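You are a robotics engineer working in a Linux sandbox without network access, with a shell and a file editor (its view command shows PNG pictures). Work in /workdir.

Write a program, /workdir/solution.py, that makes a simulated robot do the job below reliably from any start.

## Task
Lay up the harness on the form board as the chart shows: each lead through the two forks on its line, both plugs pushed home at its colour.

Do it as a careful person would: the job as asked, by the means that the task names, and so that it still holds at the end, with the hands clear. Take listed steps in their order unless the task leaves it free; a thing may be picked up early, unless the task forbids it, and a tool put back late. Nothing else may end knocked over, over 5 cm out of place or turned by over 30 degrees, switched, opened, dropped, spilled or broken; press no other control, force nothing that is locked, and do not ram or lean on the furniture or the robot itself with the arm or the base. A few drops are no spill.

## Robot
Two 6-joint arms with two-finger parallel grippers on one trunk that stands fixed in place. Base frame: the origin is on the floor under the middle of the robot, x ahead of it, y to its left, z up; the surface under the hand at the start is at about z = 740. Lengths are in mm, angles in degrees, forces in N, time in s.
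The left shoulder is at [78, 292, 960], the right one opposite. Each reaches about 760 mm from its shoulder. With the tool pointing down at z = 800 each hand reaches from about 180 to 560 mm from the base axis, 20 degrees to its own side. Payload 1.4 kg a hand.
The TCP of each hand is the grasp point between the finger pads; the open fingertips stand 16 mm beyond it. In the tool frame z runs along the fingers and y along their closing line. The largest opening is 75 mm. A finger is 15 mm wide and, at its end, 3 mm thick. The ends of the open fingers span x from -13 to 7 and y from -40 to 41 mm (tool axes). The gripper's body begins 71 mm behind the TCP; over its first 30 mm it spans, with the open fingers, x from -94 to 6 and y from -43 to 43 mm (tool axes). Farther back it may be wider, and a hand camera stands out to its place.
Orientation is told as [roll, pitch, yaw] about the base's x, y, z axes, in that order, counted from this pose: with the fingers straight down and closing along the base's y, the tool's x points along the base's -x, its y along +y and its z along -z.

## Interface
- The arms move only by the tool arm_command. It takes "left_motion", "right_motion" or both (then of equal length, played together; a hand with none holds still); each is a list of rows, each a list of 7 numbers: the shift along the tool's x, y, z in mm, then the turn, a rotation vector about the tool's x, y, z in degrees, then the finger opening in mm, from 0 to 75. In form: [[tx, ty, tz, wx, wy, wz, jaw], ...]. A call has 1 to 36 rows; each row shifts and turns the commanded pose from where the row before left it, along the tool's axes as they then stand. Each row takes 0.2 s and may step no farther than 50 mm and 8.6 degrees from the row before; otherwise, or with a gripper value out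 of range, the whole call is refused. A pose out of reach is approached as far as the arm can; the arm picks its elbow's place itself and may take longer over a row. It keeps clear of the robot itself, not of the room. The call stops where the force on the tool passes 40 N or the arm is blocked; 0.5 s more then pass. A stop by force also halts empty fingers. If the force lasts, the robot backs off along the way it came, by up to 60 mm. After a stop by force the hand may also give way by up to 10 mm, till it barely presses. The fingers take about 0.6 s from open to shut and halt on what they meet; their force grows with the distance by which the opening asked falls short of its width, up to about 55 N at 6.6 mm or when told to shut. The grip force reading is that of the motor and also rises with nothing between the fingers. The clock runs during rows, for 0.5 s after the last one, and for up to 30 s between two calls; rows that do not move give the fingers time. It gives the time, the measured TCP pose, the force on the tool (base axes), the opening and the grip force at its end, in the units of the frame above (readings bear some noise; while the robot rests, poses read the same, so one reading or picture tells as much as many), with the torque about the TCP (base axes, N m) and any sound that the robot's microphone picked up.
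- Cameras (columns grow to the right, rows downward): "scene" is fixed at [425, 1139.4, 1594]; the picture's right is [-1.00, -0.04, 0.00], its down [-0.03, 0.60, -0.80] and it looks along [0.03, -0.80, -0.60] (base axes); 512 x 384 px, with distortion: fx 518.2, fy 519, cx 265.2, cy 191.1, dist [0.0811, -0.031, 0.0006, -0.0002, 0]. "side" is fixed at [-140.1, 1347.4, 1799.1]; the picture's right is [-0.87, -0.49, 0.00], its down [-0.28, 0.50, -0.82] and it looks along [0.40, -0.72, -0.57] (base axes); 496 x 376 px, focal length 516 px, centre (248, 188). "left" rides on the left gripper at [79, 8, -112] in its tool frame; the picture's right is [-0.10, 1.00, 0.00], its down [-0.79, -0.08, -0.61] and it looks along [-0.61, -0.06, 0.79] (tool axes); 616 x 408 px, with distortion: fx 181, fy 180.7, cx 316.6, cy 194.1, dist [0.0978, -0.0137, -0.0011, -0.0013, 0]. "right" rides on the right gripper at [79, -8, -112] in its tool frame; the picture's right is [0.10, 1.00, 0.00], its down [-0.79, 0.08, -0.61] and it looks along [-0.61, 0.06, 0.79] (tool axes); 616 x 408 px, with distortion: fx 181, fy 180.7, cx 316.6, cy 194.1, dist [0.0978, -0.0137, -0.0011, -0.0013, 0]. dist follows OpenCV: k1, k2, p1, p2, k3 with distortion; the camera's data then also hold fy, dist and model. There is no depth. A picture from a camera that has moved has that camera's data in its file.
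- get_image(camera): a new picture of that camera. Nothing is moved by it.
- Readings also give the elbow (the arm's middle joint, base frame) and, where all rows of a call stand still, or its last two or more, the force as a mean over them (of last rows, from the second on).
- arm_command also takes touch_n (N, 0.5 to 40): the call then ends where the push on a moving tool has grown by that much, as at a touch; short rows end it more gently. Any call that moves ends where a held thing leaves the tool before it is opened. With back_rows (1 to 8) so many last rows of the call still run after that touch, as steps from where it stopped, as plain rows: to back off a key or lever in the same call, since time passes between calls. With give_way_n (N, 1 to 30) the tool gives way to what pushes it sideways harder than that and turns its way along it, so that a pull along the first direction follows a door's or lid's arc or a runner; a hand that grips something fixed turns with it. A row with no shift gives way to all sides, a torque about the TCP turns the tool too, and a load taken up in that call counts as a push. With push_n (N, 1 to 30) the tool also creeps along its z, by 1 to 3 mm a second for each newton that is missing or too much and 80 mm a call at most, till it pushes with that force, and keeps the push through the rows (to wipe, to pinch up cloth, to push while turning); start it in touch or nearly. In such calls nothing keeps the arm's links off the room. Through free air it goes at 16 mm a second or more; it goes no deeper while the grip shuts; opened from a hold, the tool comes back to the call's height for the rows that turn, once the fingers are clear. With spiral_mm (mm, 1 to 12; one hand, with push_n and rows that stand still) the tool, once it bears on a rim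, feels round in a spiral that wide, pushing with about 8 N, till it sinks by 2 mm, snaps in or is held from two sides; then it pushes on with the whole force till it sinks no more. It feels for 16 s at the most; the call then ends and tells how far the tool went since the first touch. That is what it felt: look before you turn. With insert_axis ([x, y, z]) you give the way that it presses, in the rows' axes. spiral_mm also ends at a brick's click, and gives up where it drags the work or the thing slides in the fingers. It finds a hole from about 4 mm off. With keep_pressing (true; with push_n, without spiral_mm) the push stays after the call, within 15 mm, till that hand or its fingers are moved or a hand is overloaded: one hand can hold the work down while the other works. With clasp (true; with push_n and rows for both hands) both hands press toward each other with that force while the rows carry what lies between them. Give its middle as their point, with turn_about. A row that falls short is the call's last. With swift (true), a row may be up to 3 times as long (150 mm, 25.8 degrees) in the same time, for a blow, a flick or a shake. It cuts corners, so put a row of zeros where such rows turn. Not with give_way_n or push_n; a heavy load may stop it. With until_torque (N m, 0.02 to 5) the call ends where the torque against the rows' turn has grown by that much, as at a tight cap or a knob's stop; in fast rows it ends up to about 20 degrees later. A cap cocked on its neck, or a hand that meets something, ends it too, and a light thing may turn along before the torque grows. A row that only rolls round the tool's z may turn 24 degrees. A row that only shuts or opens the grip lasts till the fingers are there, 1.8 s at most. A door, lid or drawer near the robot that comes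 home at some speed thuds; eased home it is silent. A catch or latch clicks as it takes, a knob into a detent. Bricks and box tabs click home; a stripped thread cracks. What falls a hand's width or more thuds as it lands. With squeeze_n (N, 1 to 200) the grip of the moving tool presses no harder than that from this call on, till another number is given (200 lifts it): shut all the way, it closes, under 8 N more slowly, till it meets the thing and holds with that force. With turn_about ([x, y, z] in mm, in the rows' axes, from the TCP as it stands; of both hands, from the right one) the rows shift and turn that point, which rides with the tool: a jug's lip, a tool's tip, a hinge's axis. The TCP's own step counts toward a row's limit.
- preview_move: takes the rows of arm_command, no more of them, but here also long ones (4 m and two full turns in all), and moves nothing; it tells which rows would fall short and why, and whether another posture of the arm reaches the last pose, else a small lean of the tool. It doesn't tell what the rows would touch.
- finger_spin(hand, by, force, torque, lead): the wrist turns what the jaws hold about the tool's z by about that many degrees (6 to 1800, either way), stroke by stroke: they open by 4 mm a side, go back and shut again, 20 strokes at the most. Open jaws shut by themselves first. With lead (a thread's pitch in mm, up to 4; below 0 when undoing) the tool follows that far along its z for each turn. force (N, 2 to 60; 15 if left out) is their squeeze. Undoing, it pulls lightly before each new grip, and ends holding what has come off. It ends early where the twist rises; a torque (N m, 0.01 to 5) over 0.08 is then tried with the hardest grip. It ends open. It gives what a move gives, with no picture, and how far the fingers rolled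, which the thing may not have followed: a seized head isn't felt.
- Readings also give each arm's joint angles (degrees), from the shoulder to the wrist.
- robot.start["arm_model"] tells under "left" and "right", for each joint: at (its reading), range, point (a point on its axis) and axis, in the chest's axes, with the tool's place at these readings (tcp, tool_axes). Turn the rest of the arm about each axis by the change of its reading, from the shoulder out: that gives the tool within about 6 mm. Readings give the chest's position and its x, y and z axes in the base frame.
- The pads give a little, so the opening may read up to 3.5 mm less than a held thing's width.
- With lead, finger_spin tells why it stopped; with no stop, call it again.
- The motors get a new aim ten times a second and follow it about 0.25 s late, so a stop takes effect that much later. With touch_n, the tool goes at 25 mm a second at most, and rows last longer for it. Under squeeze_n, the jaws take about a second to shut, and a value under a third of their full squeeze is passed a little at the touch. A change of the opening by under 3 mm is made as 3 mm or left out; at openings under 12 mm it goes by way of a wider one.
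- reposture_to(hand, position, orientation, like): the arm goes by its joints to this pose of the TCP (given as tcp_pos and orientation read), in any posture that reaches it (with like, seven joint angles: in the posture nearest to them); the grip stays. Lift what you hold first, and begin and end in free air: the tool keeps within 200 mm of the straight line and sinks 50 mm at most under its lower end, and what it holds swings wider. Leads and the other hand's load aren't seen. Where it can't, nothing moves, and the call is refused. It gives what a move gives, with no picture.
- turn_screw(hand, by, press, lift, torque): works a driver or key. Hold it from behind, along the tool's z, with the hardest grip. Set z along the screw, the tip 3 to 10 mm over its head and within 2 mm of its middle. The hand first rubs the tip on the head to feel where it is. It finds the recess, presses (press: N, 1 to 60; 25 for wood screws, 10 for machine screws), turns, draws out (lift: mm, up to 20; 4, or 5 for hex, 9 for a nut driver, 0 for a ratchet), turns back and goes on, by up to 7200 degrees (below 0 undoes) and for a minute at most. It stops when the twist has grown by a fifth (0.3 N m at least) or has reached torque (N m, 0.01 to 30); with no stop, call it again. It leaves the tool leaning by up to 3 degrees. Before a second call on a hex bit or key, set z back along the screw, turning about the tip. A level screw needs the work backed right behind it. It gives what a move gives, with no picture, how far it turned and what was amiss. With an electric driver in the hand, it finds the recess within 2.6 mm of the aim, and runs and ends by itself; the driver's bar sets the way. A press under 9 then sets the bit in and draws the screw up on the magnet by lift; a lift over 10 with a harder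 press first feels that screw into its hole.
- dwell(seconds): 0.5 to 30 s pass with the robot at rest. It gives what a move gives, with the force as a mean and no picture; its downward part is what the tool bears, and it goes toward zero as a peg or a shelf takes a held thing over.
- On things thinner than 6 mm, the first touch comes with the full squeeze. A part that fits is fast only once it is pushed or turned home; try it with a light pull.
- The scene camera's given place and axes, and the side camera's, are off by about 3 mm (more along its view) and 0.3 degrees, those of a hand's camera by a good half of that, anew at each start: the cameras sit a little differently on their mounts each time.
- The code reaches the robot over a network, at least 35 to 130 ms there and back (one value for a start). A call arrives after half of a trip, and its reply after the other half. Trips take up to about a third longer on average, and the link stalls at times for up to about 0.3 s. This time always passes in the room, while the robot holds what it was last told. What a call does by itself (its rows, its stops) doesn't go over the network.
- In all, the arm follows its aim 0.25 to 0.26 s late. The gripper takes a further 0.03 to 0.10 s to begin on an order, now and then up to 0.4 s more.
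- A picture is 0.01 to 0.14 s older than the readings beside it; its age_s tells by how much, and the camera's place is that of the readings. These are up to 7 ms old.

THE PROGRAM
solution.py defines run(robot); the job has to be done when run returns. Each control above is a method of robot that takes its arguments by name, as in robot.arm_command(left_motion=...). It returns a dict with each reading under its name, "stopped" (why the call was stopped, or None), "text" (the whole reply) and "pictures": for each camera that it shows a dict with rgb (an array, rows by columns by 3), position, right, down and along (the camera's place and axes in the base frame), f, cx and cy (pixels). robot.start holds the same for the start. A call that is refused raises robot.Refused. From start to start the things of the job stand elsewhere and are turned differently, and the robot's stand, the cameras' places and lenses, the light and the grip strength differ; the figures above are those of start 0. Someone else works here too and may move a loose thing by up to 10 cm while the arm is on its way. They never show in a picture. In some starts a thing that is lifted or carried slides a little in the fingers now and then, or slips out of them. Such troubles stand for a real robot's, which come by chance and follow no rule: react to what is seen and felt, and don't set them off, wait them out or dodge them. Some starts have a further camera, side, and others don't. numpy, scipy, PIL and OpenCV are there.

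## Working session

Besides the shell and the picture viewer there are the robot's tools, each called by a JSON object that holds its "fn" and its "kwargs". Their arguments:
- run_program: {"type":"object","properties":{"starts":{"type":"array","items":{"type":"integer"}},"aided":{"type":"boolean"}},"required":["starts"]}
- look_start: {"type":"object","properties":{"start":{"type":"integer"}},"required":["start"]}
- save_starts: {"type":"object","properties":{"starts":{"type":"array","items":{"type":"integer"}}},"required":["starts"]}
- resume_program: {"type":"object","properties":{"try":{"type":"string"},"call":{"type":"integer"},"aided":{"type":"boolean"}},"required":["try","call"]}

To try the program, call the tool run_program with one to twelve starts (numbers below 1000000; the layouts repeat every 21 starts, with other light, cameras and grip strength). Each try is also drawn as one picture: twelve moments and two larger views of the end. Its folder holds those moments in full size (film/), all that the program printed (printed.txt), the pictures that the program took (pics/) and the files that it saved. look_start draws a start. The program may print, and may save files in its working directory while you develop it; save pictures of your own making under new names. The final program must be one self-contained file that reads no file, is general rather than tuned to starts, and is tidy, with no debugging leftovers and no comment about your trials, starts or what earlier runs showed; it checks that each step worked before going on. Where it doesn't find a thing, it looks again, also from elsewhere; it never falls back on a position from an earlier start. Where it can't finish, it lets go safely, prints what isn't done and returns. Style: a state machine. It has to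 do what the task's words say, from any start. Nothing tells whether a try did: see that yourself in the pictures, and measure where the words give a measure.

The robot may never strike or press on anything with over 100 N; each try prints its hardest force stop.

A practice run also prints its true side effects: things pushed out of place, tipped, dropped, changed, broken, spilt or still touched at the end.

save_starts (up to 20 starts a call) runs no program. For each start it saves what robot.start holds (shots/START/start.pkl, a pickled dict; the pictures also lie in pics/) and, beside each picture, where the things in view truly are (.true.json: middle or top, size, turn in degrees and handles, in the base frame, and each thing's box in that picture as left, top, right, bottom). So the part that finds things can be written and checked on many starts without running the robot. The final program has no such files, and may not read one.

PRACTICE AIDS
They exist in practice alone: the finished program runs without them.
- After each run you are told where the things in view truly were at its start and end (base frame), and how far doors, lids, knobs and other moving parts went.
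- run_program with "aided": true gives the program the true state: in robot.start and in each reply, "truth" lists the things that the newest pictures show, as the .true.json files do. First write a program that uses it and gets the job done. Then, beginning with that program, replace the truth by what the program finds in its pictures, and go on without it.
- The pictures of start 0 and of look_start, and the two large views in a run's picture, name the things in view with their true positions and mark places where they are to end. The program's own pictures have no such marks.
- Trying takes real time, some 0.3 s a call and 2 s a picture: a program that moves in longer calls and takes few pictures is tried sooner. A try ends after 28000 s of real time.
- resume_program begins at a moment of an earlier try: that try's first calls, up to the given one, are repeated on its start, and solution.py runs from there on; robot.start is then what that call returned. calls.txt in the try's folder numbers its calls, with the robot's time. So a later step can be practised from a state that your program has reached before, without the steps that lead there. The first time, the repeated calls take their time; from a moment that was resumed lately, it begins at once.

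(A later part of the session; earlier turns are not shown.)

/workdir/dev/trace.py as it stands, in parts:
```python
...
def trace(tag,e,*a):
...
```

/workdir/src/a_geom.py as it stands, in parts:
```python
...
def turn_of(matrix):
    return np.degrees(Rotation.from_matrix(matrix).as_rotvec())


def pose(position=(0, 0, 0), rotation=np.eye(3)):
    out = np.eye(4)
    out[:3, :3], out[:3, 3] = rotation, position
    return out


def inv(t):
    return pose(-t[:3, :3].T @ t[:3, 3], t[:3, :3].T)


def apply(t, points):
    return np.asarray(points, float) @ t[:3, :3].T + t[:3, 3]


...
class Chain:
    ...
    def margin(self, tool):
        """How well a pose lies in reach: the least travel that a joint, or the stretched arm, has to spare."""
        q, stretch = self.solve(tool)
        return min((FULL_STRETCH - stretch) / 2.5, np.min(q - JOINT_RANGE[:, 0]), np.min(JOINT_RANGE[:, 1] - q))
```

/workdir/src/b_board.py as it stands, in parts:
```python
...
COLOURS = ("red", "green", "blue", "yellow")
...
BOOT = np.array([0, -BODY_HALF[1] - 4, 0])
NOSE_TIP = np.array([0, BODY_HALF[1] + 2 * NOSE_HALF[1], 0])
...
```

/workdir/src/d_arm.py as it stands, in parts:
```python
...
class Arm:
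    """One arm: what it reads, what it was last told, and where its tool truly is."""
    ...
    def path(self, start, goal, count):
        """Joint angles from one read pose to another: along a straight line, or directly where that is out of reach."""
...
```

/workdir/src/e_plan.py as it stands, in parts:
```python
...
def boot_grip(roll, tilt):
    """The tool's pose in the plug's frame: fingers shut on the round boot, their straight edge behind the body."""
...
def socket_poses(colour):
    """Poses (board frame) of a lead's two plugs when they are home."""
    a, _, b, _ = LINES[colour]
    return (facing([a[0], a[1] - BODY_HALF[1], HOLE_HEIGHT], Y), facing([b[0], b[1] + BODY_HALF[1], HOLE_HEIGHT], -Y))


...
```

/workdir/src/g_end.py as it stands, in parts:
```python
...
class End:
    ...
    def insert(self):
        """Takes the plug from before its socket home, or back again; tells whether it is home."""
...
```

```bash
cd /workdir && ls -la dev | head -70; grep -l spiral dev/*.py; ls runs | tr '\n' ' '; ls *.md *.txt 2>/dev/null; python3 -c "import mujoco" 
```

```text
total 192
drwxr-xr-x  2 agent agent 4096 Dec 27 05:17 .
drwxr-xr-x 10 agent agent 4096 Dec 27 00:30 ..
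-rw-r--r--  1 agent agent 1374 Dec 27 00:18 an1.py
-rw-r--r--  1 agent agent  757 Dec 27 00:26 an2.py
-rw-r--r--  1 agent agent 1117 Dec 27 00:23 avg.py
-rw-r--r--  1 agent agent 7646 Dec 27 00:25 ba.py
-rw-r--r--  1 agent agent 1961 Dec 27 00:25 ba2.py
-rw-r--r--  1 agent agent 1026 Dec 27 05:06 bench.py
-rw-r--r--  1 agent agent 4210 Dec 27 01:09 common.py
-rw-r--r--  1 agent agent  583 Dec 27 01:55 e10.py
-rw-r--r--  1 agent agent 3343 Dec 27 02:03 e11.py
-rw-r--r--  1 agent agent 1663 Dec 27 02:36 e12.py
-rw-r--r--  1 agent agent 2778 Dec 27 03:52 e13.py
-rw-r--r--  1 agent agent 1220 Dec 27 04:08 e14.py
-rw-r--r--  1 agent agent 1954 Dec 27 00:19 e2.py
-rw-r--r--  1 agent agent  894 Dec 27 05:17 e20.py
-rw-r--r--  1 agent agent 2549 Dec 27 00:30 e3.py
-rw-r--r--  1 agent agent 1513 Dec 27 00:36 e4.py
-rw-r--r--  1 agent agent  854 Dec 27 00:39 e5.py
-rw-r--r--  1 agent agent 1383 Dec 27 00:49 e6.py
-rw-r--r--  1 agent agent 1581 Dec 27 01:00 e7.py
-rw-r--r--  1 agent agent  965 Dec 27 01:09 e8.py
-rw-r--r--  1 agent agent 2309 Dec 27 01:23 e9.py
-rw-r--r--  1 agent agent 2215 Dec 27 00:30 exp.py
-rw-r--r--  1 agent agent  930 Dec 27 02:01 grips.py
-rw-r--r--  1 agent agent 3941 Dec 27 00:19 head.py
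-rw-r--r--  1 agent agent 1156 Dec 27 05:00 ins.py
-rw-r--r--  1 agent agent  713 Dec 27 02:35 jl.py
-rw-r--r--  1 agent agent 2581 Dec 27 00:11 kin.py
-rw-r--r--  1 agent agent  856 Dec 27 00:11 kin0.py
-rw-r--r--  1 agent agent 1443 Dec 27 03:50 lib.py
-rw-r--r--  1 agent agent  622 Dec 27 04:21 main.py
-rwxr-xr-x  1 agent agent  110 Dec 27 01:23 mk.sh
-rw-r--r--  1 agent agent  762 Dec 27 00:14 mont.py
-rw-r--r--  1 agent agent 1047 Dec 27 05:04 ov.py
-rw-r--r--  1 agent agent 1131 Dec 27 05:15 pk.py
-rw-r--r--  1 agent agent 2269 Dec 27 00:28 plugdim.py
-rw-r--r--  1 agent agent  477 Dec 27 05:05 pov.py
-rw-r--r--  1 agent agent  967 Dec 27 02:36 pre.py
-rw-r--r--  1 agent agent  969 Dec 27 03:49 press.py
-rw-r--r--  1 agent agent  561 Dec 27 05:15 sh.py
lrwxrwxrwx  1 agent agent    8 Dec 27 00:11 shots -> ../shots
-rw-r--r--  1 agent agent  300 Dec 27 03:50 show.py
-rw-r--r--  1 agent agent 1009 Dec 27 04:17 tfind.py
-rw-r--r--  1 agent agent  580 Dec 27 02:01 tr.py
-rw-r--r--  1 agent agent 2846 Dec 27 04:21 trace.py
-rw-r--r--  1 agent agent 1266 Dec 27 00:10 util.py
dev/e12.py
002_start1 003_start0 004_start0 005_start0 006_start0 007_start0 008_start0 009_start0 010_start0 011_start0 012_start0 013_start0 014_start0 015_start0 015_start1 015_start2 015_start3 016_start0 016_start14 016_start3 016_start9 017_start0 017_start3 017_start9 018_start0 018_start1 018_start10 018_start12 018_start14 018_start15 018_start3 018_start9 019_start0 020_start0 020_start1 020_start10 020_start13 020_start3 020_start6 021_start1 021_start13 021_start17 021_start3 022_start1 022_start13 022_start17 022_start3 022_start6 
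```

```bash
cd /workdir && cat dev/e12.py dev/e13.py dev/e14.py; for r in 012 013 014; do ls runs/${r}_start0; head -c 2500 runs/${r}_start0/printed.txt; done
```

```text
def run(robot):
    robot,rig,end=setup(robot)
    try:
        y=rig.board[1,3]
        e=end('red',1) if y!=0 else end('green',1)
        arm=e.arm; rig.look(arm); park(rig,arm); rig.look(arm)
        if not take(e): return
        rig.move({arm:shifted(arm.tool,120*Z)},{arm:e.tool_for(shifted(e.before_socket(18),80*Z))},{arm:e.tool_for(e.before_socket(18))},stride=20)
        way=e.socket[:3,1]
        for mode in ('spiral','sweep'):
          for off in ((0,2),(2.5,-3),(-3,0)):
            e.check_hold(); nose=apply(e.hold,NOSE_TIP); say('----',mode,off)
            off=np.array(off)+(0,0) if mode=='spiral' else np.array([off[0]/2,3])
            goal=e.tool_for(e.before_socket(3,off)); rig.move({arm:goal},stride=6); rig.settle(arm,goal,nose,1.5,2); place=e.nose_place(True)
            if mode=='spiral':
                t0=arm.time
                rig.play({arm:[arm.command]*2},push_n=9,spiral_mm=5,insert_axis=[float(x) for x in e.hold[:3,1]]); say('time',arm.time-t0); arm.command=arm.read; arm.sense*=0
                e.nose_place(False)
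            else:
                ahead,press=arm.joint_step(np.r_[way,0,0,0],nose),arm.yield_to(way,nose)
                rig.shift_joints(arm,(1-place[1])*ahead,2*ahead+2.5*press); e.nose_place(False)
                down=arm.yield_to(-Z,nose)
                for k in range(3):
                    rig.shift_joints(arm,1.3*down); p=e.nose_place(False)
                    if p[1]>3: break
                rig.shift_joints(arm,-1.3*(k+1)*down+6*press); e.nose_place(False)
            rig.move({arm:shifted(arm.tool,-14*way)},{arm:e.tool_for(e.before_socket(18))},stride=5)
    finally: robot.dump()


def run(robot):
    robot,rig,end=setup(robot)
    try:
        k=int(abs(robot.start['left_tcp_pos'][0]*10))%4
        e=end(('red','green')[k//2],k%2); note('end',e.colour,e.index)
        arm=e.arm; rig.look(arm); park(rig,arm); rig.look(arm)
        if not take(e): return
        rig.move({arm:shifted(arm.tool,120*Z)},{arm:e.tool_for(shifted(e.before_socket(18),80*Z))},{arm:e.tool_for(e.before_socket(18))},stride=20)
        way=e.socket[:3,1]; e.check_hold(); nose=apply(e.hold,NOSE_TIP)
        rng=np.random.default_rng(1)
        def full_step(step):
            jac=arm.chain.jacobian(arm.q,apply(arm.read,nose))
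            return np.linalg.solve(jac.T@jac+0.003*np.eye(6),jac.T@step)
        ahead=full_step(np.r_[way,0,0,0]); press=arm.yield_to(way,nose); say('ahead',ahead*10,'press',press*10,'q',arm.q)
        s=np.sign(press); s[1:3]=1
        for name,delta,ramp in (('small',np.array([1,2.2,2,1.5,1.5,1.5]),(.5,0)),('slow',np.array([1,2.2,2,1.5,1.5,1.5]),(.8,.6,.4,.2,0)),('big',np.array([1.5,3,3,2.5,2.5,2.5]),(.6,.3,0))):
          say('----',name)
          for trial in range(2):
            off=rng.uniform(-3,3,2); goal=e.tool_for(e.before_socket(12,off))
            aim=arm.chain.solve(arm.as_read(goal))[0]+arm.sag+JOINT_PLAY*s
            for it in range(4):
                rig.play({arm:[arm.command_for(aim-f*delta*s) for f in (1,1,1,*ramp,0,0)]})
                view=rig.look(arm); tool=view.tool
                err=np.r_[apply(goal,nose)-apply(tool,nose),step_between(tool,goal)[3:]]
                say(robot.n,name,trial,it,'err',err,'lag',(arm.aim-arm.q).round(2)*10)
                if it<3: aim=aim+full_step(err)
            adv=6*ahead; adv=np.where(adv*s>0,adv,0); adv[1:3]=0
            rig.play({arm:[arm.command_for(aim+f*adv) for f in (.5,1,1,1)]})
            t2=rig.look(arm).tool; say(robot.n,'advance',(apply(t2,nose)-apply(tool,nose))@e.socket[:3,:3],'pred',(arm.chain.jacobian(arm.q,apply(arm.read,nose))[:3]@adv)@e.socket[:3,:3])
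        # squaring against the housing with a soft grip
        say('---- square')
        arm.sense=s.copy(); arm.sag=arm.aim-arm.q-JOINT_PLAY*s
        for sq,force in ((200,8),(12,8),(6,8),(3,8)):
            goal=e.tool_for(e.before_socket(2,(0,10))); rig.move({arm:goal},stride=6); e.nose_place(True); aim=arm.aim
            rig.shift_joints(arm,4*ahead,ahead+force*press); e.nose_place(False)
            rig.play({arm:[arm.command]*6},squeeze_n=sq); say('sq',sq,arm.width,rig.reply[arm.side+'_grip_force']); e.nose_place(False)
            rig.play({arm:[arm.command]*6},squeeze_n=200); say('hard',arm.width,rig.reply[arm.side+'_grip_force']); e.nose_place(False)
            rig.shift_joints(arm,aim-arm.aim-8*ahead); e.nose_place(True); e.check_hold()
    finally: robot.dump()


def run(robot):
    robot,rig,end=setup(robot)
    try:
        arm=rig.arms[1]; park(rig,rig.arms[0])
        q0=np.array([31.9,58,58.2,35,100,-61.3])
        rig.play({arm:arm.course(arm.path(arm.read,arm.chain.forward(q0),12))})
        def rec(tag):
            q=arm.chain.solve(arm.read)[0]
            say(robot.n,tag,'cmd',((arm.aim-q0)*10).round(0),'q',((arm.q-q0)*10).round(0),'dp',arm.read[:3,3]-arm.command[:3,3],'t',round(arm.time,1))
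        def go(*qs): rig.play({arm:[arm.chain.forward(q) for q in qs]})
        E=np.eye(6)
        go(q0,q0); rec('start')
        for name,d,n in (('weak',np.array([0,-.52,1,-.55,0,0])*.3,14),('q3',E[2]*.15,14),('q4',E[3]*.12,10),('q1',E[0]*.08,10)):
            for k in list(range(1,n+1))+list(range(n-1,-1,-1)):
                go(q0+k*d); rec(name)
        dl=np.array([1,2.2,2,1.5,1.5,1.5])
        for k in range(4): go(*[q0-f*dl for f in (1,1,1,.5,0,0,0)]); rec('same')
        for k in range(4):
            go(*[q0-dl]*3); rec('back'); go(q0); rec('fore'); go(q0,q0,q0); rec('hold')
        for k in range(3):
            go(*[q0-3*dl]*3); rec('back3'); go(q0-2*dl,q0-dl,q0-.5*dl,q0-.2*dl,q0); rec('fore'); go(q0,q0,q0); rec('hold')
    finally: robot.dump()
calls.txt
film
film.png
log.pkl
pics
printed.txt
solution.py
plug (191, 208) [-0.28 -0.56 -0.02  0.15  0.28  0.04] 0.96
(2, array([ 0.15, -0.12, -0.63,  0.09, -0.04,  0.26]))
before (191, 233) [-0.81 -0.36  0.38 -0.36 -0.25 -0.32] 0.89
shut l tool [409.21 400.02 758.77] dq [-0.09  0.83  0.23 -1.04  0.05 -0.11] F [ 0.1 -1.   1. ] w 6.0 t 15.1
[[ 0.    1.   -0.01 22.24]
 [ 0.96 -0.    0.26  0.18]
 [ 0.26 -0.01 -0.96 11.7 ]
 [ 0.    0.    0.    1.  ]]
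shut (198, 239) fit-pred [1.23 0.04 0.47 4.63 0.79 1.58] 0.95 fit c [415.89 423.6  747.52] ([416.0, 424.0, 748.0], -7.0, 90, [740.0, 755.0]) w 6.0
up (226, 249) fit-pred [ 1.35 -0.21 -0.52  4.   -0.71  1.51] 1.0 fit c [408.7  422.11 808.89] ([408.0, 423.0, 810.0], -7.0, 90, [802.0, 818.0]) w 6.0
5s (224, 247) fit-pred [ 0.03  0.04 -0.2   1.73  0.31  0.07] 0.98 fit c [409.31 422.26 809.3 ] ([409.0, 423.0, 810.0], -7.0, 90, [803.0, 818.0]) w 6.0
front (136, 145) fit-pred [-1.45  1.88  3.38  2.46  5.86  0.61] 0.66 fit c [552.4  267.3  781.54] ([554.0, 266.0, 779.0], 0.0, 84, [769.0, 789.0]) w 6.0
H [[ 0.06  0.99 -0.14 23.74]
 [ 0.93  0.    0.37  0.93]
 [ 0.36 -0.15 -0.92  8.88]
 [ 0.    0.    0.    1.  ]]
CALL 20
calls.txt
film
film.png
log.pkl
pics
printed.txt
solution.py
plug (194, 213) [-0.26 -0.7   0.    0.14  0.32  0.18] 0.93
before (190, 225) [23.63 -0.73 11.68] [415.57 421.36 747.45] 0.87
before (197, 236) [23.56 -0.   10.7 ] [415.58 421.35 747.44] 0.89
before (175, 207) [19.64  1.09 10.73] [415.09 424.01 747.45] 0.91
shut l tool [411.2  408.63 758.  ] dq [-0.53  1.23 -0.57 -0.45  0.9  -0.12] F [-0.7 -1.6  1.2] w 7.0 t 24.4
shut (175, 214) fit-pred [2.74 3.99 0.64 4.89 0.02 0.96] 0.93 fit c [417.38 429.74 747.92] ([417.0, 431.0, 748.0], -6.0, 91, [740.0, 756.0]) w 7.0
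up (214, 230) fit-pred [-0.03  0.01 -0.75  0.84 -1.22 -0.2 ] 0.96 fit c [411.15 430.84 849.94] ([411.0, 432.0, 850.0], -6.0, 91, [843.0, 858.0]) w 7.0
over (210, 233) fit-pred [ 0.45 -0.93 -1.27 -2.97 -1.62  0.12] 0.96 fit c [548.45 274.47 871.71] ([548.0, 276.0, 873.0], 0.0, 85, [864.0, 883.0]) w 7.0
front (160, 168) fit-pred [-0.03  0.36  0.14  0.44  0.44  0.86] 0.83 fit c [554.31 279.53 778.8 ] ([554.0, 280.0, 780.0], 0.0, 87, [772.0, 789.0]) w 7.0
CALL 28 [ 0.03  1.   -0.06 19.41  0.97 -0.01  0.23  1.72  0.23 -0.06 -0.97 12.94]
4 [-0.26 -3.8  -0.64]
   2 [ 0.03  1.48 -0.94] [ 1.7 -2.5  0.1] [ 0.23  0.23 -0.23] 7.0 [552.0, 298.0, 773.0] -2.0 88
   4 [ 0.11  1.9  -0.97] [ 0.6 -3.8 -0.3] [ 0.25  0.19 -0.19] 7.0 [552.0, 298.0, 773.0] -2.0 88
   6 [-0.12  2.26 -1.  ] [ 0.8 -5.2 -0.3] [ 0.29  0.16 -0.2 ] 7.0 [552.0, 299.0, 773.0] -2.0 88
   9 [-0.34  5.6  -0.75] [ 1.4 -9.  -0.7] [0.93 0.06 0.01] 7.0 [551.0, 302.0, 773.0] -1.0 88
   12 [-0.31  6.25 -0.69] [  0.5 -12.2  -1.6] [ 1.03  0.08 -0.1 ] 7.0 [551.0, 303.0, 773.0] -2.0 88
   16 [-0.28  6.99 -0.7 ] [  1.7 -14.3  -0.5] [ 1.1   0.04 -0.09] 7.0 [551.0, 303.0, 773.0] -2.0 89
   20 [-0.29  7.45 -0.63] [  0.2 -18.1  -1. ] [ 1.13  0.07 -0.08] 7.0 [551.0, 304.0, 773.0] -2.0 88
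   24 [ 0.1  13.41  4.28] [  1.  -22.1  -3. ] [4.22 0.   0.27] 7.0 [552.0, 308.0, 773.0] -1.0 88
   # 63 stopped in row 5 (left hand): the arm was blocked; the commanded pose is now the measured one [] None
   28 [-0.41 10.98 -3.43] [-1.5 -2.5  1.3] [-1.22  0.16  0.54] 7.0 [552.0, 308.0, 772.0] -1.0 90
{'name': 'red plug', 'centre': [552.0, 307.0, 773.0], 'size': [20.0, 15.0, 48.0], 'yaw': -1.0, 'tilt': 88, 'foot_top_z': [764.0, 781.0]}
plug (107, 166) [11.96  9.49  0.04  0.06  0.11 -3.54] 0.29
   # 75 stopped in row 3 (right hand): the force on the tool passed its limit at 44 N (the readings are from after the stop); the commanded pose is now the measured one [] None
Traceback (most recent call last):
ev.pkl
film
film.png
log.pkl
pics
printed.txt
solution.py
grip 30.55858876831703 [ 0. 30.  0.]
4 sight rB (182, 200) 0.93 boot [ 9.4 41.1 89.9] [-29.5   0.1  -1.1] w 18.1 err [ 0.  -0.3  0.4] y0 p-0
6 sight rB (168, 197) 0.85 boot [ 9.9 14.1 40.5] [-30.1   1.3   0.4] w 18.1 err [-0.1 -0.3  0.2] y-0 p-0
13 butt rB (154, 209) 0.83 boot [ 5.5  2.4 13.5] [-30.9   2.    2.1] w 13.2 err [-0.   0.4  0. ] y-2 p-1 [ 0.9 -3.5  1.2]
15 butt rB (156, 196) 0.83 boot [ 0.6  1.6 14.3] [-30.5   1.    0.6] w 13.2 err [-0.7  0.2 -0.1] y-2 p-1 [1.7 1.1 1.4]
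18 shut rB (156, 195) 0.85 boot [ 0.5 -0.2 14.8] [-31.2   0.7   0.8] w 7.0 err [ 0.2 -0.  -1. ] y-1 p-3
grip 7.715157436456946 [0. 0. 0.]
20 sight rA (262, 274) 0.86 boot [ 2.2 -2.9 89.5] [ 1.  -0.3  0.5] w 18.4 err [-0.4 -0.2  0.5] y-0 p0
22 sight rA (237, 273) 0.93 boot [ 2.4 -1.7 35.7] [-1.1 -0.  -0.7] w 18.4 err [-0.  -0.3  0.6] y1 p-0
31 butt rA (200, 252) 0.67 boot [2.3 1.5 9.7] [ 0.6 -0.5  1.3] w 13.3 err [-0.9  0.1  0.7] y0 p-0 [-1.6 -0.9  0.1]
34 shut rA (206, 260) 0.93 boot [2.8 1.8 9.4] [0.5 2.6 0.9] w 6.8 err [-0.  -0.1  0.5] y-0 p-3
36 hold rA (200, 235) 0.81 boot [2.2 1.7 9.7] [ 2.1 -1.2  0.9] w 6.8 err [ 0.3 -0.6 -0.6] y-0 p5
39 hold rB (195, 198) 0.96 boot [ 0.9  0.1 15.1] [-30.8   2.    0.2] w 7.0 err [ 0.3  0.8 -1.4] y-1 p1
48 hold rA (164, 170) 0.81 boot [2.3 1.7 9.9] [ 2.4 -1.   0.8] w 6.8 err [-0.1  0.1 -0.8] y0 p-1
52 hold rA (151, 156) 0.87 boot [ 2.6  1.5 10.2] [3.4 3.1 1. ] w 6.8 err [-0.6  0.  -0.1] y-0 p-5
55 hold rA (151, 155) 0.82 boot [ 2.8  1.4 10.3] [4.1 4.6 0.9] w 6.8 err [ 0.2  0.  -0.2] y-0 p-9
55 push rA 3 [0.4 2.1 1.2] [ 0.  -3.4  0.4]
57 hold rA (155, 159) 0.92 boot [ 3.8  1.6 10.4] [3.4 6.  0.9] w 6.8 err [-0.2  0.8  0.5] y-0 p-11
57 push rA 9 [-0.   6.8  2.7] [-0.1 -7.9  1.3]
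59 hold rA (89, 166) 0.90 boot [ 4.2  1.6 10.4] [2.8 6.9 1. ] w 6.8 err [-0.1  5.4  0.6] y-1 p-12
59 push rA 22 [ 0.1 12.3  3.1] [ -0.3 -19.8   0.4]
{'name': 'red plug', 'centre': [551.0, 303.0, 772.0], 'size': [20.0, 15.0, 48.0], 'yaw': -2.0, 'tilt': 89, 'foot_top_z': [764.0, 780.0]}
68 hold rB (115, 128) 0.90 boot [ 1.1  0.  15.4] [-30.8   3.8   0.7] w 7.0 err [ 0.9  0.  -1. ] y-2 p2
72 hold rB (107, 114) 0.84 boot [ 0.7  0.3 15.7] [-29.2   2.7  -0.3] w 6.9 err [ 1.5  1.2 -2.8] y-1 p1
75 hold rB (115, 123) 0.75 boot [ 1.1  0.1 15.8] [-29.5   5.9   0.2] w 6.9 err [ 0.8  0.9 -1.8] y-1 p-1
78 hold rB (109, 121) 0.81 boot [ 1.1  0.  15.9] [-29.8   5.9   0.6] w 6.9 err [ 1.5  1.1 -1.8] y-2 p2
81 hold rB (108, 119) 0.82 boot [ 1.   0.1 16.2] [-30.3   6.7   0.5] w 6.9 err 
```

```bash
cd /workdir && grep -l -- "---- spiral" runs/*/printed.txt runs/*/trace.txt 2>/dev/null; for f in runs/016_start*/printed.txt; do echo $f; grep -A7 -- "---- spiral" $f | grep -E "nose|#|time" | sed -E 's/\([0-9]+, [0-9]+\)//; s/err \[[^]]*\]//' | cut -c1-230 | head -9; done
```

```text
runs/017_start3/trace.txt
runs/017_start9/trace.txt
runs/016_start0/printed.txt
runs/016_start14/printed.txt
runs/016_start3/printed.txt
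runs/016_start9/printed.txt
```

```bash
cd /workdir && for f in runs/017_start{3,9}/trace.txt; do echo $f; sed -n '/---- spiral/,/---- sweep/p' $f | grep -E "nose|#|time|----" | sed -E 's/\([0-9]+, [0-9]+\)//; s/err \[[^]]*\]//' | cut -c1-200 | head -14; done; python3 - <<'E'
import pickle
for s in (3,9):
  for n,kw,r in pickle.load(open(f'/workdir/runs/017_start{s}/log.pkl','rb')):
    if 'spiral_mm' in kw: print([l[:200] for l in r['text'].split('\n') if l.split(':')[0] not in r][:3])
E
```

```text
runs/017_start3/trace.txt
---- spiral 
20 nose rB  0.00   y-1 p1 TRUE [ 0.6 -1.2  2.6] p-1 [ 0.  -2.1  0.7] [-0.2  0.7  0.1] [ 1.2  0.3 -1. ]
time 19.5
22 nose rB  0.00   y3 p-4 TRUE [ 0.2  5.7 -0.7] p-4 [-3.4  3.1 -5.2] [-8.5 -0.3  5.5] [-1.8  9.3  3.5]
---- spiral (2.5, -3)
28 nose rB  0.00   y-2 p4 TRUE [-0.4  5.8  0.2] p-2 [0.7 4.6 0.1] [ 1.7  0.3 -0.9] [ 1.4  2.  -2.5]
time 18.5
30 nose rB  0.00   y4 p-6 TRUE [-0.6  7.8 -0.2] p2 [-3.3  5.3 -6.1] [-3.8 -1.3  3. ] [-3.   8.  -2.3]
---- spiral (-3, 0)
36 nose rB  0.00   y-1 p6 TRUE [ 0.   6.7 -0.7] p-4 [0.  6.5 0.8] [ 1.8 -0.7 -1.1] [-1.7 -0.7 -1.6]
time 19.799999999999997
38 nose rB  0.00   y8 p-7 TRUE [0.3 7.8 0. ] p0 [-6.9  5.7 -7.6] [-6.5 -0.8  5.3] [ 0.9  9.2 -2.1]
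---- sweep 
runs/017_start9/trace.txt
---- spiral 
26 nose gB  0.00   y-1 p-1 TRUE [-0.4 -3.2  1.4] p1 [ 0.4 -3.7  1.4] [ 0.1 -0.1  0.3] [ 0.2 -0.8  0. ]
time 19.0
28 nose gB  0.00   y3 p-5 TRUE [-8.4 -0.3 -7.5] p-6 [-10.4  -1.8 -10. ] [-11.1   5.5   3.8] [-1.   8.4 -0.6]
---- spiral (2.5, -3)
34 nose gB  0.00   y-1 p6 TRUE [ 2.6 -0.3 -6.1] p-5 [ 2.7  1.5 -1.8] [ 0.5 -0.1  0.1] [ 2.2  3.6 -0.5]
time 17.500000000000007
36 nose gB  0.00   y2 p-3 TRUE [  3.   -0.2 -13.3] p-3 [  1.4   0.6 -15.5] [-6.4  1.7  1.5] [-1.9  8.2  4. ]
---- spiral (-3, 0)
42 nose gB  0.00   y-0 p1 TRUE [-1.   1.8  0. ] p0 [-0.9  2.4  1.3] [ 1.5 -1.7 -0.2] [-1.7  1.9 -1.9]
time 18.099999999999994
44 nose gB  0.00   y2 p-6 TRUE [0.4 6.8 0.4] p1 [-1.9  7.3 -4.5] [-5.2 -2.1  1.4] [-6.1  8.5  2.6]
---- sweep 
[]
[]
[]
[]
[]
[]
```

```bash
cd /workdir && cat > dev/ins2.py <<'E'
import sys,pickle,glob,numpy as np
sys.path.insert(0,'/workdir')
src=''.join(open(f).read() for f in sorted(glob.glob('/workdir/src/[a-z]*.py')))+open('/workdir/dev/trace.py').read(); exec(src)
run,a,b=sys.argv[1],int(sys.argv[2]),int(sys.argv[3])
ev=pickle.load(open(f'/workdir/runs/{run}/ev.pkl','rb')); log=pickle.load(open(f'/workdir/runs/{run}/log.pkl','rb'))
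for n,tag,col,i,cam,tool,p,s,t,board in ev:
    if a<=n<=b and tag in('nose','hold'):
        S=board@socket_poses(col)[i]; H=inv(tool)@p; side=('left','right')[i]
        r=[l[2] for l in log[:n] if l[0]=='arm_command'][-1]
        F=np.array(r[side+'_contact_force'])@S[:3,:3]
        T=apply(inv(S),tool[:3,3]); rel=turn_of((inv(S)@p)[:3,:3])
        print(n,tag,col[0]+'AB'[i],f'{s:.2f}','nose',apply(inv(S)@p,NOSE_TIP)-14*Y,'rot',rel,'tcp',T,'boot',apply(H,BOOT),'F',F,'w',r[side+'_gripper_width'])
E
python3 dev/ins2.py 022_start6 38 70; python3 dev/ins2.py 022_start3 47 80
```

```text
39 hold rA 0.91 nose [ -1.7 -17.    1.4] rot [-0.3  0.3 -0.7] tcp [ -3.  -49.8   8.7] boot [ 1.9 -0.1  7.4] F [ 0.2 -0.1  0.4] w 6.8
41 nose rA 0.81 nose [-3.  -3.6 -4.4] rot [0.9 1.2 0.1] tcp [ -3.6 -36.7   2. ] boot [ 2.1 -0.1  7.4] F [ 1.9 -0.5 -0.3] w 6.8
43 nose rA 0.88 nose [0.4 1.6 0.2] rot [ 2.5  1.6 -0.9] tcp [ -0.8 -32.9   5.5] boot [ 3.5 -0.2  7.7] F [-0.8 -1.9 -0.7] w 6.5
45 nose rA 0.81 nose [ 0.4  2.2 -1.8] rot [ 3.1  1.2 -1. ] tcp [ -0.9 -33.    2.9] boot [ 4.2 -0.3  7.8] F [-0.5 -7.3  0.1] w 6.5
47 nose rA 0.86 nose [ 0.5 -0.5 -0.2] rot [15.2  8.8 -1.7] tcp [ -2.1 -32.7  -1. ] boot [ 2.3 -0.8 10.9] F [-1.9 -8.9 -2.3] w 6.5
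49 nose rA 0.91 nose [ 0.6 -0.9 -0.8] rot [14.7  8.7 -2.1] tcp [ -2.2 -33.1  -1.1] boot [ 2.3 -0.8 11.1] F [ 1.2  0.1 -0.7] w 6.5
51 hold rA 0.92 nose [ 0.2 -1.5 -2.1] rot [14.2  8.4 -1.5] tcp [ -2.1 -33.8  -1.9] boot [ 2.3 -0.7 11.2] F [ 1.1  0.5 -0.7] w 6.5
53 nose rA 0.93 nose [-1.5 -3.4 -6.9] rot [-5.1 -0.8 -1.3] tcp [ -4.4 -35.2   8.2] boot [ 3.1 -0.6 11.1] F [ 2.  -0.8 -1. ] w 6.5
55 nose rA 0.93 nose [ 1.   0.6 -3.4] rot [-11.1  -1.   -0.2] tcp [ -1.  -32.1  16.4] boot [ 4.6 -0.6 11. ] F [-0.  -1.5  1. ] w 6.1
57 nose rA 0.96 nose [ 0.8  0.3 -0.8] rot [-11.2  -0.3   0.1] tcp [ -0.8 -32.9  19.3] boot [ 5.1 -0.6 11.2] F [-0.2 -2.   1. ] w 5.3
59 nose rA 0.93 nose [ 1.2 -0.1 -2.6] rot [-10.8  -0.1  -0.5] tcp [ -1.  -34.1  17.5] boot [ 6.1 -0.6 11.4] F [ 1.  -2.7  0.5] w 4.9
61 nose rA 0.97 nose [0.4 0.6 0.3] rot [-12.3   0.2   0.1] tcp [ -1.2 -34.8  22.1] boot [ 7.6 -0.6 11.7] F [ 0.8 -2.6  1.7] w 4.6
63 nose rA 1.00 nose [0.3 0.3 1.2] rot [-12.6   0.2   0.5] tcp [ -1.  -35.1  23.2] boot [ 7.7 -0.6 11.8] F [-0.9 -0.3 -0.3] w 4.6
65 hold rA 0.85 nose [ 1.2 -0.8  2.5] rot [-13.1  -0.3   1.4] tcp [  0.5 -36.3  25. ] boot [ 7.9 -0.6 11.9] F [0.  0.5 0.3] w 4.6
67 nose rA 0.97 nose [ 1.2 -0.3  1.7] rot [3.4 0.7 0.9] tcp [ -0.4 -41.   10. ] boot [ 9.5 -0.3 12.3] F [-0.7 -0.2 -0.3] w 2.3
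69 nose rA 0.94 nose [-0.3  1.8 -0.7] rot [3.5 1.5 0.1] tcp [ -2.6 -39.2   7.2] boot [ 9.6 -0.  12.2] F [ 1.4 -0.3  0. ] w 2.3
48 hold rB 0.59 nose [ -0.1 -14.    6.2] rot [ 5.6  2.2 -4.4] tcp [  1.  -47.3  12.7] boot [ 3.6 -0.1 11.6] F [0.4 0.1 0.6] w 7.0
50 nose rB 0.85 nose [ 0.7 -7.9 -8.5] rot [-3.2  1.7  2. ] tcp [  6.  -38.8   4.9] boot [ 2.4  0.3 11.4] F [-2.2  0.2 -0.4] w 7.0
52 nose rB 0.87 nose [0.1 1.7 3.7] rot [-7.1  2.1  3.8] tcp [  6.6 -29.3  20.4] boot [ 2.7  0.4 11.5] F [ 0.5 -1.5 -0.7] w 6.8
54 nose rB 0.89 nose [-1.6  1.8 -0. ] rot [-11.    4.3   5.9] tcp [  6.6 -29.1  19.4] boot [ 3.2  0.5 11.4] F [ 0.2 -7.1  1.5] w 6.8
56 nose rB 0.93 nose [-1.6  1.5 -0.6] rot [-12.2   5.1   6. ] tcp [  6.6 -28.8  19.6] boot [ 2.9  0.5 11.4] F [ 0.1 -8.7  1.7] w 6.8
58 nose rB 0.89 nose [-1.6  1.8 -0.9] rot [-11.9   5.1   6.5] tcp [  7.1 -28.6  19.2] boot [ 3.   0.5 11.4] F [  0.3 -11.8   3.2] w 6.8
60 nose rB 0.93 nose [-2.   0.4 -1.4] rot [-13.7   5.8   6.1] tcp [  6.7 -29.2  19.9] boot [ 2.7  0.3 11.3] F [ 0.4 -1.  -1.1] w 6.8
62 hold rB 0.93 nose [-1.8  0.3 -1.7] rot [-14.2   6.5   5.8] tcp [  6.7 -29.3  19.8] boot [ 2.6  0.3 11.3] F [-1.9  0.3 -2.2] w 6.8
64 nose rB 0.92 nose [-0.  -0.5  0.2] rot [-0.9 -0.6  0.1] tcp [  2.2 -34.5  11.6] boot [ 2.6  0.1 11.3] F [2.1 0.9 0. ] w 6.8
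66 nose rB 0.88 nose [-1.1  0.6 -4.2] rot [ 2.7 -0.7  1.8] tcp [  2.4 -33.8   4.6] boot [ 2.9  0.2 11.5] F [-0.  -0.7 -0.5] w 6.2
68 nose rB 0.94 nose [-0.3  1.1  0.2] rot [ 0.6 -1.4  2.9] tcp [  4.  -35.3  10.6] boot [ 4.9  0.2 11.9] F [ 0.7 -0.1 -1.1] w 5.7
70 nose rB 0.91 nose [-1.   0.9 -3.4] rot [ 1.3 -0.8  2.1] tcp [  2.8 -36.1   6.5] boot [ 5.4  0.1 12. ] F [-0.2 -1.4 -0.6] w 5.4
72 nose rB 0.91 nose [-0.9  1.2 -1.7] rot [-0.5 -1.1  3. ] tcp [  3.5 -37.2   9.8] boot [ 6.8  0.2 12.4] F [-4.6 -2.8  1.2] w 4.9
74 nose rB 0.92 nose [-2.1 -0.3 -1.3] rot [-3.1 -1.   3.2] tcp [  2.4 -38.6  12.4] boot [ 6.9  0.3 12.5] F [ 3.   0.9 -0.7] w 4.9
76 hold rB 0.89 nose [-3.1 -1.1  0.1] rot [-4.6  0.3  2.1] tcp [  0.5 -39.5  14.9] boot [ 6.9  0.3 12.5] F [-0.4 -0.1  0.4] w 4.9
78 nose rB 0.88 nose [-1.1 -1.4  1.4] rot [-0.4 -0.1 -0.3] tcp [  0.6 -40.8  12.3] boot [ 6.9  0.1 12.5] F [1.8 1.5 0.2] w 4.9
80 nose rB 0.87 nose [-0.6  0.5 -3.5] rot [ 2.  -0.5  2. ] tcp [  2.9 -39.3   5.5] boot [ 7.2 -0.1 12.6] F [-0.3 -0.6 -0.6] w 4.6
```

```bash
cd /workdir && cat > /tmp/a.py <<'E'
import sys,pickle,glob,numpy as np
src=''.join(open(f).read() for f in sorted(glob.glob('/workdir/src/[a-z]*.py')))+open('/workdir/dev/trace.py').read(); exec(src)
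log=pickle.load(open(f'/workdir/runs/022_start6/log.pkl','rb'))
for n in range(40,56):
    name,kw,r=log[n-1]
    if name=='arm_command':
        rows=np.array(kw['left_motion'])
        print(n,len(rows),'sum',rows[:,:6].sum(0),'pos',np.array(r['left_tcp_pos']),np.delete(r['left_joint angles'],2),r['time'])
    else: print(n,name,list(r.keys())[:5], r.get('time'))
E
python3 /tmp/a.py
```

```text
40 4 sum [16.4  5.1 -9.4 -1.8  0.9 -1.1] pos [553.6 212.8 779.3] [ 18.5  60.6  61.8  53.6 100.8 -78.3] 46.9
41 get_image ['stopped', 'text', 'taken', 'truth'] None
42 21 sum [12.  -6.1  7.7  2.1  1.9 -0.1] pos [556.1 217.4 782.2] [ 18.   60.9  60.7  54.6 101.2 -78.7] 51.9
43 get_image ['stopped', 'text', 'taken', 'truth'] None
44 12 sum [35.6 -7.3  1.4  2.3  5.2 -1.8] pos [554.6 220.3 779.9] [ 18.   61.2  61.   54.4 102.2 -78.2] 55.1
45 get_image ['stopped', 'text', 'taken', 'truth'] None
46 13 sum [14.1 -3.6  2.3  1.1  2.1 -0.5] pos [553.1 221.4 775.8] [ 17.6  61.3  61.4  54.2 100.9 -78.4] 58.4
47 get_image ['stopped', 'text', 'taken', 'truth'] None
48 4 sum [-60.1   8.4  -0.9  -3.3  -9.1   1.9] pos [554.9 215.9 775.8] [ 17.9  61.3  61.3  53.7 100.3 -78.4] 60.2
49 get_image ['stopped', 'text', 'taken', 'truth'] None
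50 3 sum [-6.9  0.5 -1.3 -0.4 -0.2  0.2] pos [554.6 212.7 775. ] [ 18.3  61.3  61.4  53.3 100.3 -78.1] 61.6
51 get_image ['stopped', 'text', 'taken', 'truth'] None
52 14 sum [  3.8   7.6 -18.2  -9.9 -14.3  -4.5] pos [552.4 214.9 784.7] [ 14.4  48.8  82.   34.   88.9 -78.5] 65.1
53 get_image ['stopped', 'text', 'taken', 'truth'] None
54 21 sum [15.5 -5.7  2.   2.2  3.1 -0.8] pos [555.3 219.2 792.1] [ 13.9  48.9  79.8  36.6  89.1 -78.3] 70.1
55 get_image ['stopped', 'text', 'taken', 'truth'] None
```

```bash
cd /workdir && cat dev/lib.py | head -30; cat > /tmp/a.py <<'E'
import sys,pickle,glob,numpy as np
src=''.join(open(f).read() for f in sorted(glob.glob('/workdir/src/[a-z]*.py')))+open('/workdir/dev/trace.py').read(); exec(src)
st=pickle.load(open('/workdir/shots/0/start.pkl','rb'))
arms=[Arm(s,st) for s in('left','right')]
for y0 in (50,0,-100):
  B=pose([530,y0,752])
  for col in COLOURS:
    for i in (0,1):
      S=B@socket_poses(col)[i]; sg=1 if i==0 else -1
      out=''
      for tilt in (0,-15,15):
        out+=' | '+' '.join(f"{min(arms[i].chain.margin(p@boot_grip(sg*r,tilt)) for p in (S,S@pose([0,-30,0]))):3.0f}" for r in (0,10,20,30,40))
      print(y0,col[0]+'AB'[i],out)
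E
python3 /tmp/a.py
```

```text
import glob,pickle,json,sys
from PIL import Image
for f in sorted(glob.glob('/workdir/src/*.py')): exec(compile(open(f).read(),f,'exec'))
np.set_printoptions(precision=2,suppress=True,linewidth=190)
def load_pic(path):
    path=path.replace('.png','').replace('.json','')
    p=json.load(open(path+'.json')); p['rgb']=np.array(Image.open(path+'.png').convert('RGB')); return p
def save(img,name): Image.fromarray(img).save(name)
def crop_overlay(v,pts,centre,half=40,z=6,more=()):
    c=np.round(centre).astype(int); im=cv2.copyMakeBorder(v.raw.astype(np.uint8),200,200,200,200,cv2.BORDER_CONSTANT)
    c=np.clip(c,-100,700)
    im=cv2.resize(im[c[1]+200-half:c[1]+200+half,c[0]+200-half:c[0]+200+half],None,fx=z,fy=z,interpolation=cv2.INTER_CUBIC)
    for P,col in ((pts,(255,0,255)),(more,(0,255,255))):
        for p in P: cv2.circle(im,tuple(int(x*16) for x in (p-c+half+.5)*z-.5),24,col,-1,cv2.LINE_AA,4)
    return im
def tile(ims,cols):
    ims=list(ims)+[np.zeros_like(ims[0])]*(-len(ims)%cols)
    return np.vstack([np.hstack(ims[k:k+cols]) for k in range(0,len(ims),cols)])
def picmap(d):
    L=pickle.load(open(f'/workdir/runs/{d}/log.pkl','rb'))
    fs=sorted([f for f in glob.glob(f'/workdir/runs/{d}/pics/*.png') if '/000_' not in f],key=lambda f:int(f.split('/')[-1].split('_')[0]))
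    ns=[i+1 for i,l in enumerate(L) if l[0]=='get_image']
    return dict(zip(ns,fs)) if len(ns)==len(fs) else print('mismatch',len(ns),len(fs))
50 rA  |  13  -5 -20 -36 -50 |   8  -8 -22 -36 -49 |  16  -5 -19 -35 -49
50 rB  | -34 -50 -65 -79 -93 | -47 -60 -73 -86 -98 | -24 -40 -56 -72 -86
50 gA  |  30  13 -13 -21 -32 |  24   9 -15 -22 -32 |  30  15 -14 -22 -32
50 gB  |  14  -3 -14 -27 -40 |  -3 -14 -26 -37 -48 |  28  13  -5 -17 -30
50 bA  |  36  27   8 -21 -29 |  38  22   5 -22 -29 |  30  27   9 -18 -29
50 bB  |   2 -15 -31 -46 -59 |  -8 -22 -36 -49 -62 |   8  -9 -26 -41 -56
50 yA  |  -4 -21 -38 -53 -67 |  -9 -25 -39 -53 -66 |  -2 -20 -37 -52 -67
50 yB  |  18   3 -13 -27 -41 |   8  -8 -20 -33 -45 |  27  10 -11 -22 -36
0 rA  |   9  -8 -24 -39 -53 |   1 -14 -28 -42 -54 |  14  -4 -21 -37 -51
0 rB  | -26 -42 -57 -72 -86 | -36 -51 -64 -77 -89 | -17 -34 -50 -66 -80
0 gA  |  25   9 -13 -22 -36 |  17   1 -15 -25 -38 |  31  13 -13 -20 -34
0 gB  |  25  11 -11 -19 -31 |  11  -9 -16 -26 -37 |  38  22   6 -16 -24
0 bA  |  41  24   5 -21 -28 |  33  17  -3 -23 -29 |  37  28  10 -21 -28
0 bB  |   7  -9 -25 -41 -55 |   0 -15 -29 -43 -55 |  12  -6 -23 -38 -53
0 yA  |  -8 -25 -41 -56 -70 | -15 -30 -45 -59 -71 |  -4 -21 -38 -54 -68
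0 yB  |  26   9 -13 -22 -35 |  17   1 -15 -25 -37 |  32  14 -12 -20 -32
-100 rA  |  -6 -21 -36 -51 -65 | -17 -31 -44 -57 -69 |   4 -13 -29 -44 -59
-100 rB  | -13 -30 -46 -61 -75 | -20 -35 -49 -63 -76 |  -8 -26 -43 -59 -73
-100 gA  |  10  -5 -20 -35 -48 |  -3 -16 -29 -41 -53 |  20   4 -12 -28 -42
-100 gB  |  42  26   7 -20 -28 |  33  17  -2 -23 -29 |  40  31  13 -11 -27
-100 bA  |  25  10 -12 -20 -32 |  12  -9 -16 -26 -38 |  37  20   4 -17 -25
-100 bB  |  13  -5 -20 -36 -50 |  11  -5 -20 -34 -47 |  12  -7 -23 -38 -53
-100 yA  | -21 -37 -53 -67 -81 | -32 -46 -60 -73 -85 | -12 -29 -46 -61 -76
-100 yB  |  30  17  -9 -21 -29 |  31  15 -14 -22 -29 |  24  16 -15 -23 -30
```

```bash
cd /workdir && sed -i 's/sg=1 if i==0 else -1/sg=-1 if i==1 else 1; sg=sg/; s/boot_grip(sg\*r,tilt)/boot_grip(-sg*r,tilt)/' /tmp/a.py && python3 /tmp/a.py | grep -v " g\|yB"; grep -n "def rt" dev/trace.py
```

```text
50 rA  |  13  30  35  35  35 |   8  23  39  41  40 |  16  30  30  30  29
50 rB  | -34 -19  -4  11  24 | -47 -33 -20  -7   5 | -24  -7   9  24  37
50 bA  |  36  37  37  37  34 |  38  44  44  45  41 |  30  30  30  30  30
50 bB  |   2  18  34  45  44 |  -8   7  21  35  48 |   8  26  41  40  39
50 yA  |  -4  13  30  34  34 |  -9   7  22  37  39 |  -2  16  29  29  29
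0 rA  |   9  25  41  41  40 |   1  16  31  45  46 |  14  31  36  36  35
0 rB  | -26 -10   6  21  34 | -36 -22  -8   5  17 | -17   0  17  33  44
0 bA  |  41  44  44  45  37 |  33  47  52  52  47 |  37  38  38  38  32
0 bB  |   7  24  40  40  39 |   0  15  30  45  45 |  12  30  34  34  34
0 yA  |  -8   9  25  40  39 | -15  -0  15  29  42 |  -4  14  32  35  35
-100 rA  |  -6  10  25  40  51 | -17  -4  10  23  35 |   4  21  37  47  46
-100 rB  | -13   4  21  37  39 | -20  -5  11  25  38 |  -8   9  27  35  34
-100 bA  |  25  40  55  58  51 |  12  25  37  49  50 |  37  52  52  50  41
-100 bB  |  13  28  28  28  28 |  11  27  33  33  33 |  12  22  22  22  22
-100 yA  | -21  -6  10  25  38 | -32 -18  -4   9  21 | -12   5  21  37  44
29:def rt(G): return f"{np.degrees(np.arctan2(G[0,2],-G[2,2])):.0f}/{np.degrees(np.arcsin(G[1,2])):.0f}"
```

```bash
cd /workdir && cat dev/sh.py; grep -E "shut rB|low rB" runs/022_start13/trace.txt runs/022_start17/trace.txt runs/022_start6/trace.txt | cut -d: -f2 | cut -c1-200 | head -20; python3 dev/sh.py 4 022_start13:shut:rB:0 022_start13:shut:rB:3 022_start17:shut:rB:0 022_start6:shut:rB:0
```

```text
exec(open('/workdir/dev/lib.py').read())
ims=[]
for a in sys.argv[2:]:
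    d,tag,name,k=a.split(':'); M=picmap(d); EV=[e for e in pickle.load(open(f'/workdir/runs/{d}/ev.pkl','rb')) if e[1]==tag and e[2][0]+'AB'[e[3]]==name]
    n,tag,col,i,cam,tool,p,s,t,board=EV[int(k)]; v=View(load_pic(M[n])); v.block_gripper(); v.camera=cam
    ims.append(crop_overlay(v,v.plug_edges(p,board)[1],v.centre+(0,-35),55,2.4)); print(a,n,t and (t['centre'],t['yaw'],t['tilt'],t['foot_top_z']),'tip',apply(tool,[5.5,0,16]))
save(tile(ims,int(sys.argv[1])),'/workdir/tmp/m.png')
16 low rB [-0.3  0.9  0.9]
19 shut rB (128, 190) 1.00 boot [ 4.   0.6 13.7] [-27.4   3.1  -0.5] w 6.0 err [-0.5  0.5 -0.6] y-0 p0 [-0.9  0.9  3.4]
25 low rB [-1.  -0.6  0.3]
28 shut rB (132, 186) 1.00 boot [ 5.   0.7 14.1] [-27.5   1.2   0.2] w 5.6 err [ 0.7  1.3 -2.5] y1 p-1 [-0.5  0.5  2.2]
34 low rB [-1.2 -2.   1.6]
37 shut rB (129, 179) 0.57 boot [ 5.4  1.2 12.5] [-32.4   3.3  -4.2] w 5.6 err [-0.9  1.7 -0.5] y1 p1 [-0.1  1.8  0.9]
42 low rB [-0.2 -0.3  1. ]
45 shut rB (128, 179) 0.97 boot [ 5.6  0.7 14.5] [-26.6   4.1  -1.9] w 5.2 err [ 0.9  0.9 -1.6] y1 p-0 [-0.4  1.7  0.4]
17 low rB [0.8 0.8 0.2]
20 shut rB (151, 232) 0.87 boot [ 8.  -1.3 15.1] [-22.5   5.3  -5.1] w 0.0 err [-3.  -2.4  3.7] y-1 p2 [-1.   1.5  2.2]
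26 low rB [ 0.4 -0.7  1. ]
29 shut rB (165, 229) 0.87 boot [ 6.9 -0.1 14.5] [-32.    3.8  -1. ] w 4.6 err [ 0.8  1.6 -2.2] y-0 p-2 [-0.7  0.4  0.6]
35 low rB [ 0.9  0.1 -0.5]
38 shut rB (169, 226) 0.89 boot [ 7.   0.  13.9] [-32.2   3.5  -0.1] w 4.8 err [ 0.1  1.  -1.2] y-0 p-2 [-0.8  1.1  1.8]
44 low rB [-0.   0.3 -0.3]
47 shut rB (155, 199) 0.95 boot [ 6.1  0.7 14.1] [-26.8   2.7  -2.9] w 5.3 err [ 0.3  0.3 -1.6] y0 p0 [-0.9  0.4  3.2]
18 low rB [-1.  -1.5  0.9]
21 shut rB (135, 233) 0.89 boot [ 1.4  0.1 13. ] [-32.1  -0.1  -0.2] w 7.2 err [ 0.5  1.2 -1.7] y-0 p-1 [-0.1  0.1  1.5]
022_start13:shut:rB:0 19 ([371.0, -42.0, 748.0], 175.0, 92, [740.0, 756.0]) tip [374.42 -21.44 744.9 ]
022_start13:shut:rB:3 45 ([381.0, -58.0, 748.0], 174.0, 93, [739.0, 757.0]) tip [385.54 -35.35 744.54]
022_start17:shut:rB:0 20 ([367.0, -78.0, 748.0], -177.0, 92, [740.0, 756.0]) tip [365.57 -62.27 748.84]
022_start6:shut:rB:0 21 ([366.0, -138.0, 748.0], -179.0, 90, [740.0, 755.0]) tip [ 365.77 -123.33  744.17]
```

View /workdir/tmp/m.png

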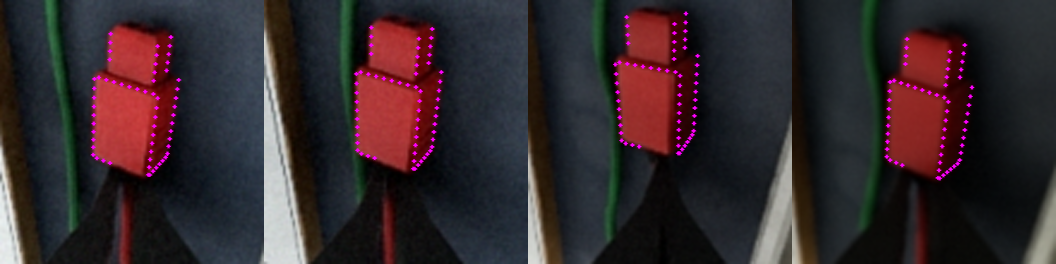

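```bash
cd /workdir && for f in runs/018_start{0,1,3,9}/trace.txt; do echo $f; sed -n '/---- square/,$p' $f | grep -E "hold|sq |hard|#" | sed -E 's/\([0-9]+, [0-9]+\)//; s/err \[[^]]*\]//' | cut -c1-100 | head -14; done
```

```text
runs/018_start0/trace.txt
sq 200 6.9 54.8
hard 6.9 54.5
88 hold rB  0.88 boot [ 1.6  0.2 15.8] [-35.3   1.7  -1.2] w 6.9  y-1 p3
sq 12 7.5 13.8
hard 6.9 54.8
99 hold rB  0.86 boot [ 1.5  0.3 15.8] [-35.2   1.8  -1.2] w 6.9  y-1 p3
sq 6 7.6 10.0
hard 6.9 55.1
110 hold rB  0.91 boot [ 1.5  0.3 15.7] [-35.5   2.5  -0.9] w 6.9  y-1 p2
sq 3 7.9 6.6
hard 7.0 55.0
121 hold rB  0.88 boot [ 1.2  0.4 15.6] [-35.    2.3  -1.2] w 7.0  y1 p1
runs/018_start1/trace.txt
sq 200 6.5 55.2
hard 6.5 55.9
87 hold gB  0.78 boot [ 5.8 -0.1  7.7] [-5.7 -0.7  2.5] w 6.5  y-1 p-2
sq 12 7.2 14.6
hard 6.5 56.3
98 hold gB  0.75 boot [5.7 0.  7.6] [-5.6 -1.   2.4] w 6.5  y-1 p-3
sq 6 7.2 9.9
hard 6.5 55.6
109 hold gB  0.76 boot [5.7 0.  7.7] [-5.6 -1.   2.3] w 6.5  y-1 p-2
sq 3 7.6 6.5
hard 6.5 55.9
120 hold gB  0.76 boot [ 5.7 -0.   7.6] [-5.9 -0.7  2.4] w 6.5  y-0 p-3
runs/018_start3/trace.txt
sq 200 7.0 50.3
hard 7.0 49.6
88 hold rA  0.89 boot [ 2.7 -1.4 14.2] [22.3 -0.5  0.3] w 7.0  y-0 p-3
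sq 12 7.6 12.5
hard 7.0 50.5
99 hold rA  0.75 boot [ 2.6 -1.4 14.2] [22.5  0.1  0.4] w 7.0  y0 p-3
sq 6 7.8 8.5
hard 7.0 50.5
110 hold rA  0.77 boot [ 3.8 -2.1 15.3] [20.8 10.7 -0.9] w 7.0  y3 p8
sq 3 7.8 6.0
hard 7.0 49.9
121 hold rA  0.95 boot [ 3.5 -1.9 15.3] [19.8  9.8  0.5] w 7.0  y1 p5
runs/018_start9/trace.txt
sq 200 6.7 53.8
hard 6.7 54.3
126 hold gA  0.85 boot [5.2 1.4 8.2] [ 0.1 -1.2  0.2] w 6.7  y0 p-3
sq 12 7.4 14.7
hard 6.7 54.0
137 hold gA  0.86 boot [5.3 1.5 8.3] [-0.2 -1.2 -0.4] w 6.7  y1 p-3
sq 6 7.7 10.0
hard 6.7 54.3
148 hold gA  0.86 boot [5.3 1.5 8.3] [-0.3 -1.3 -0.5] w 6.7  y0 p-3
sq 3 7.7 5.5
hard 6.7 54.4
159 hold gA  0.84 boot [5.2 1.4 8.2] [-0.3 -0.7 -0.6] w 7.0  y0 p-3
```

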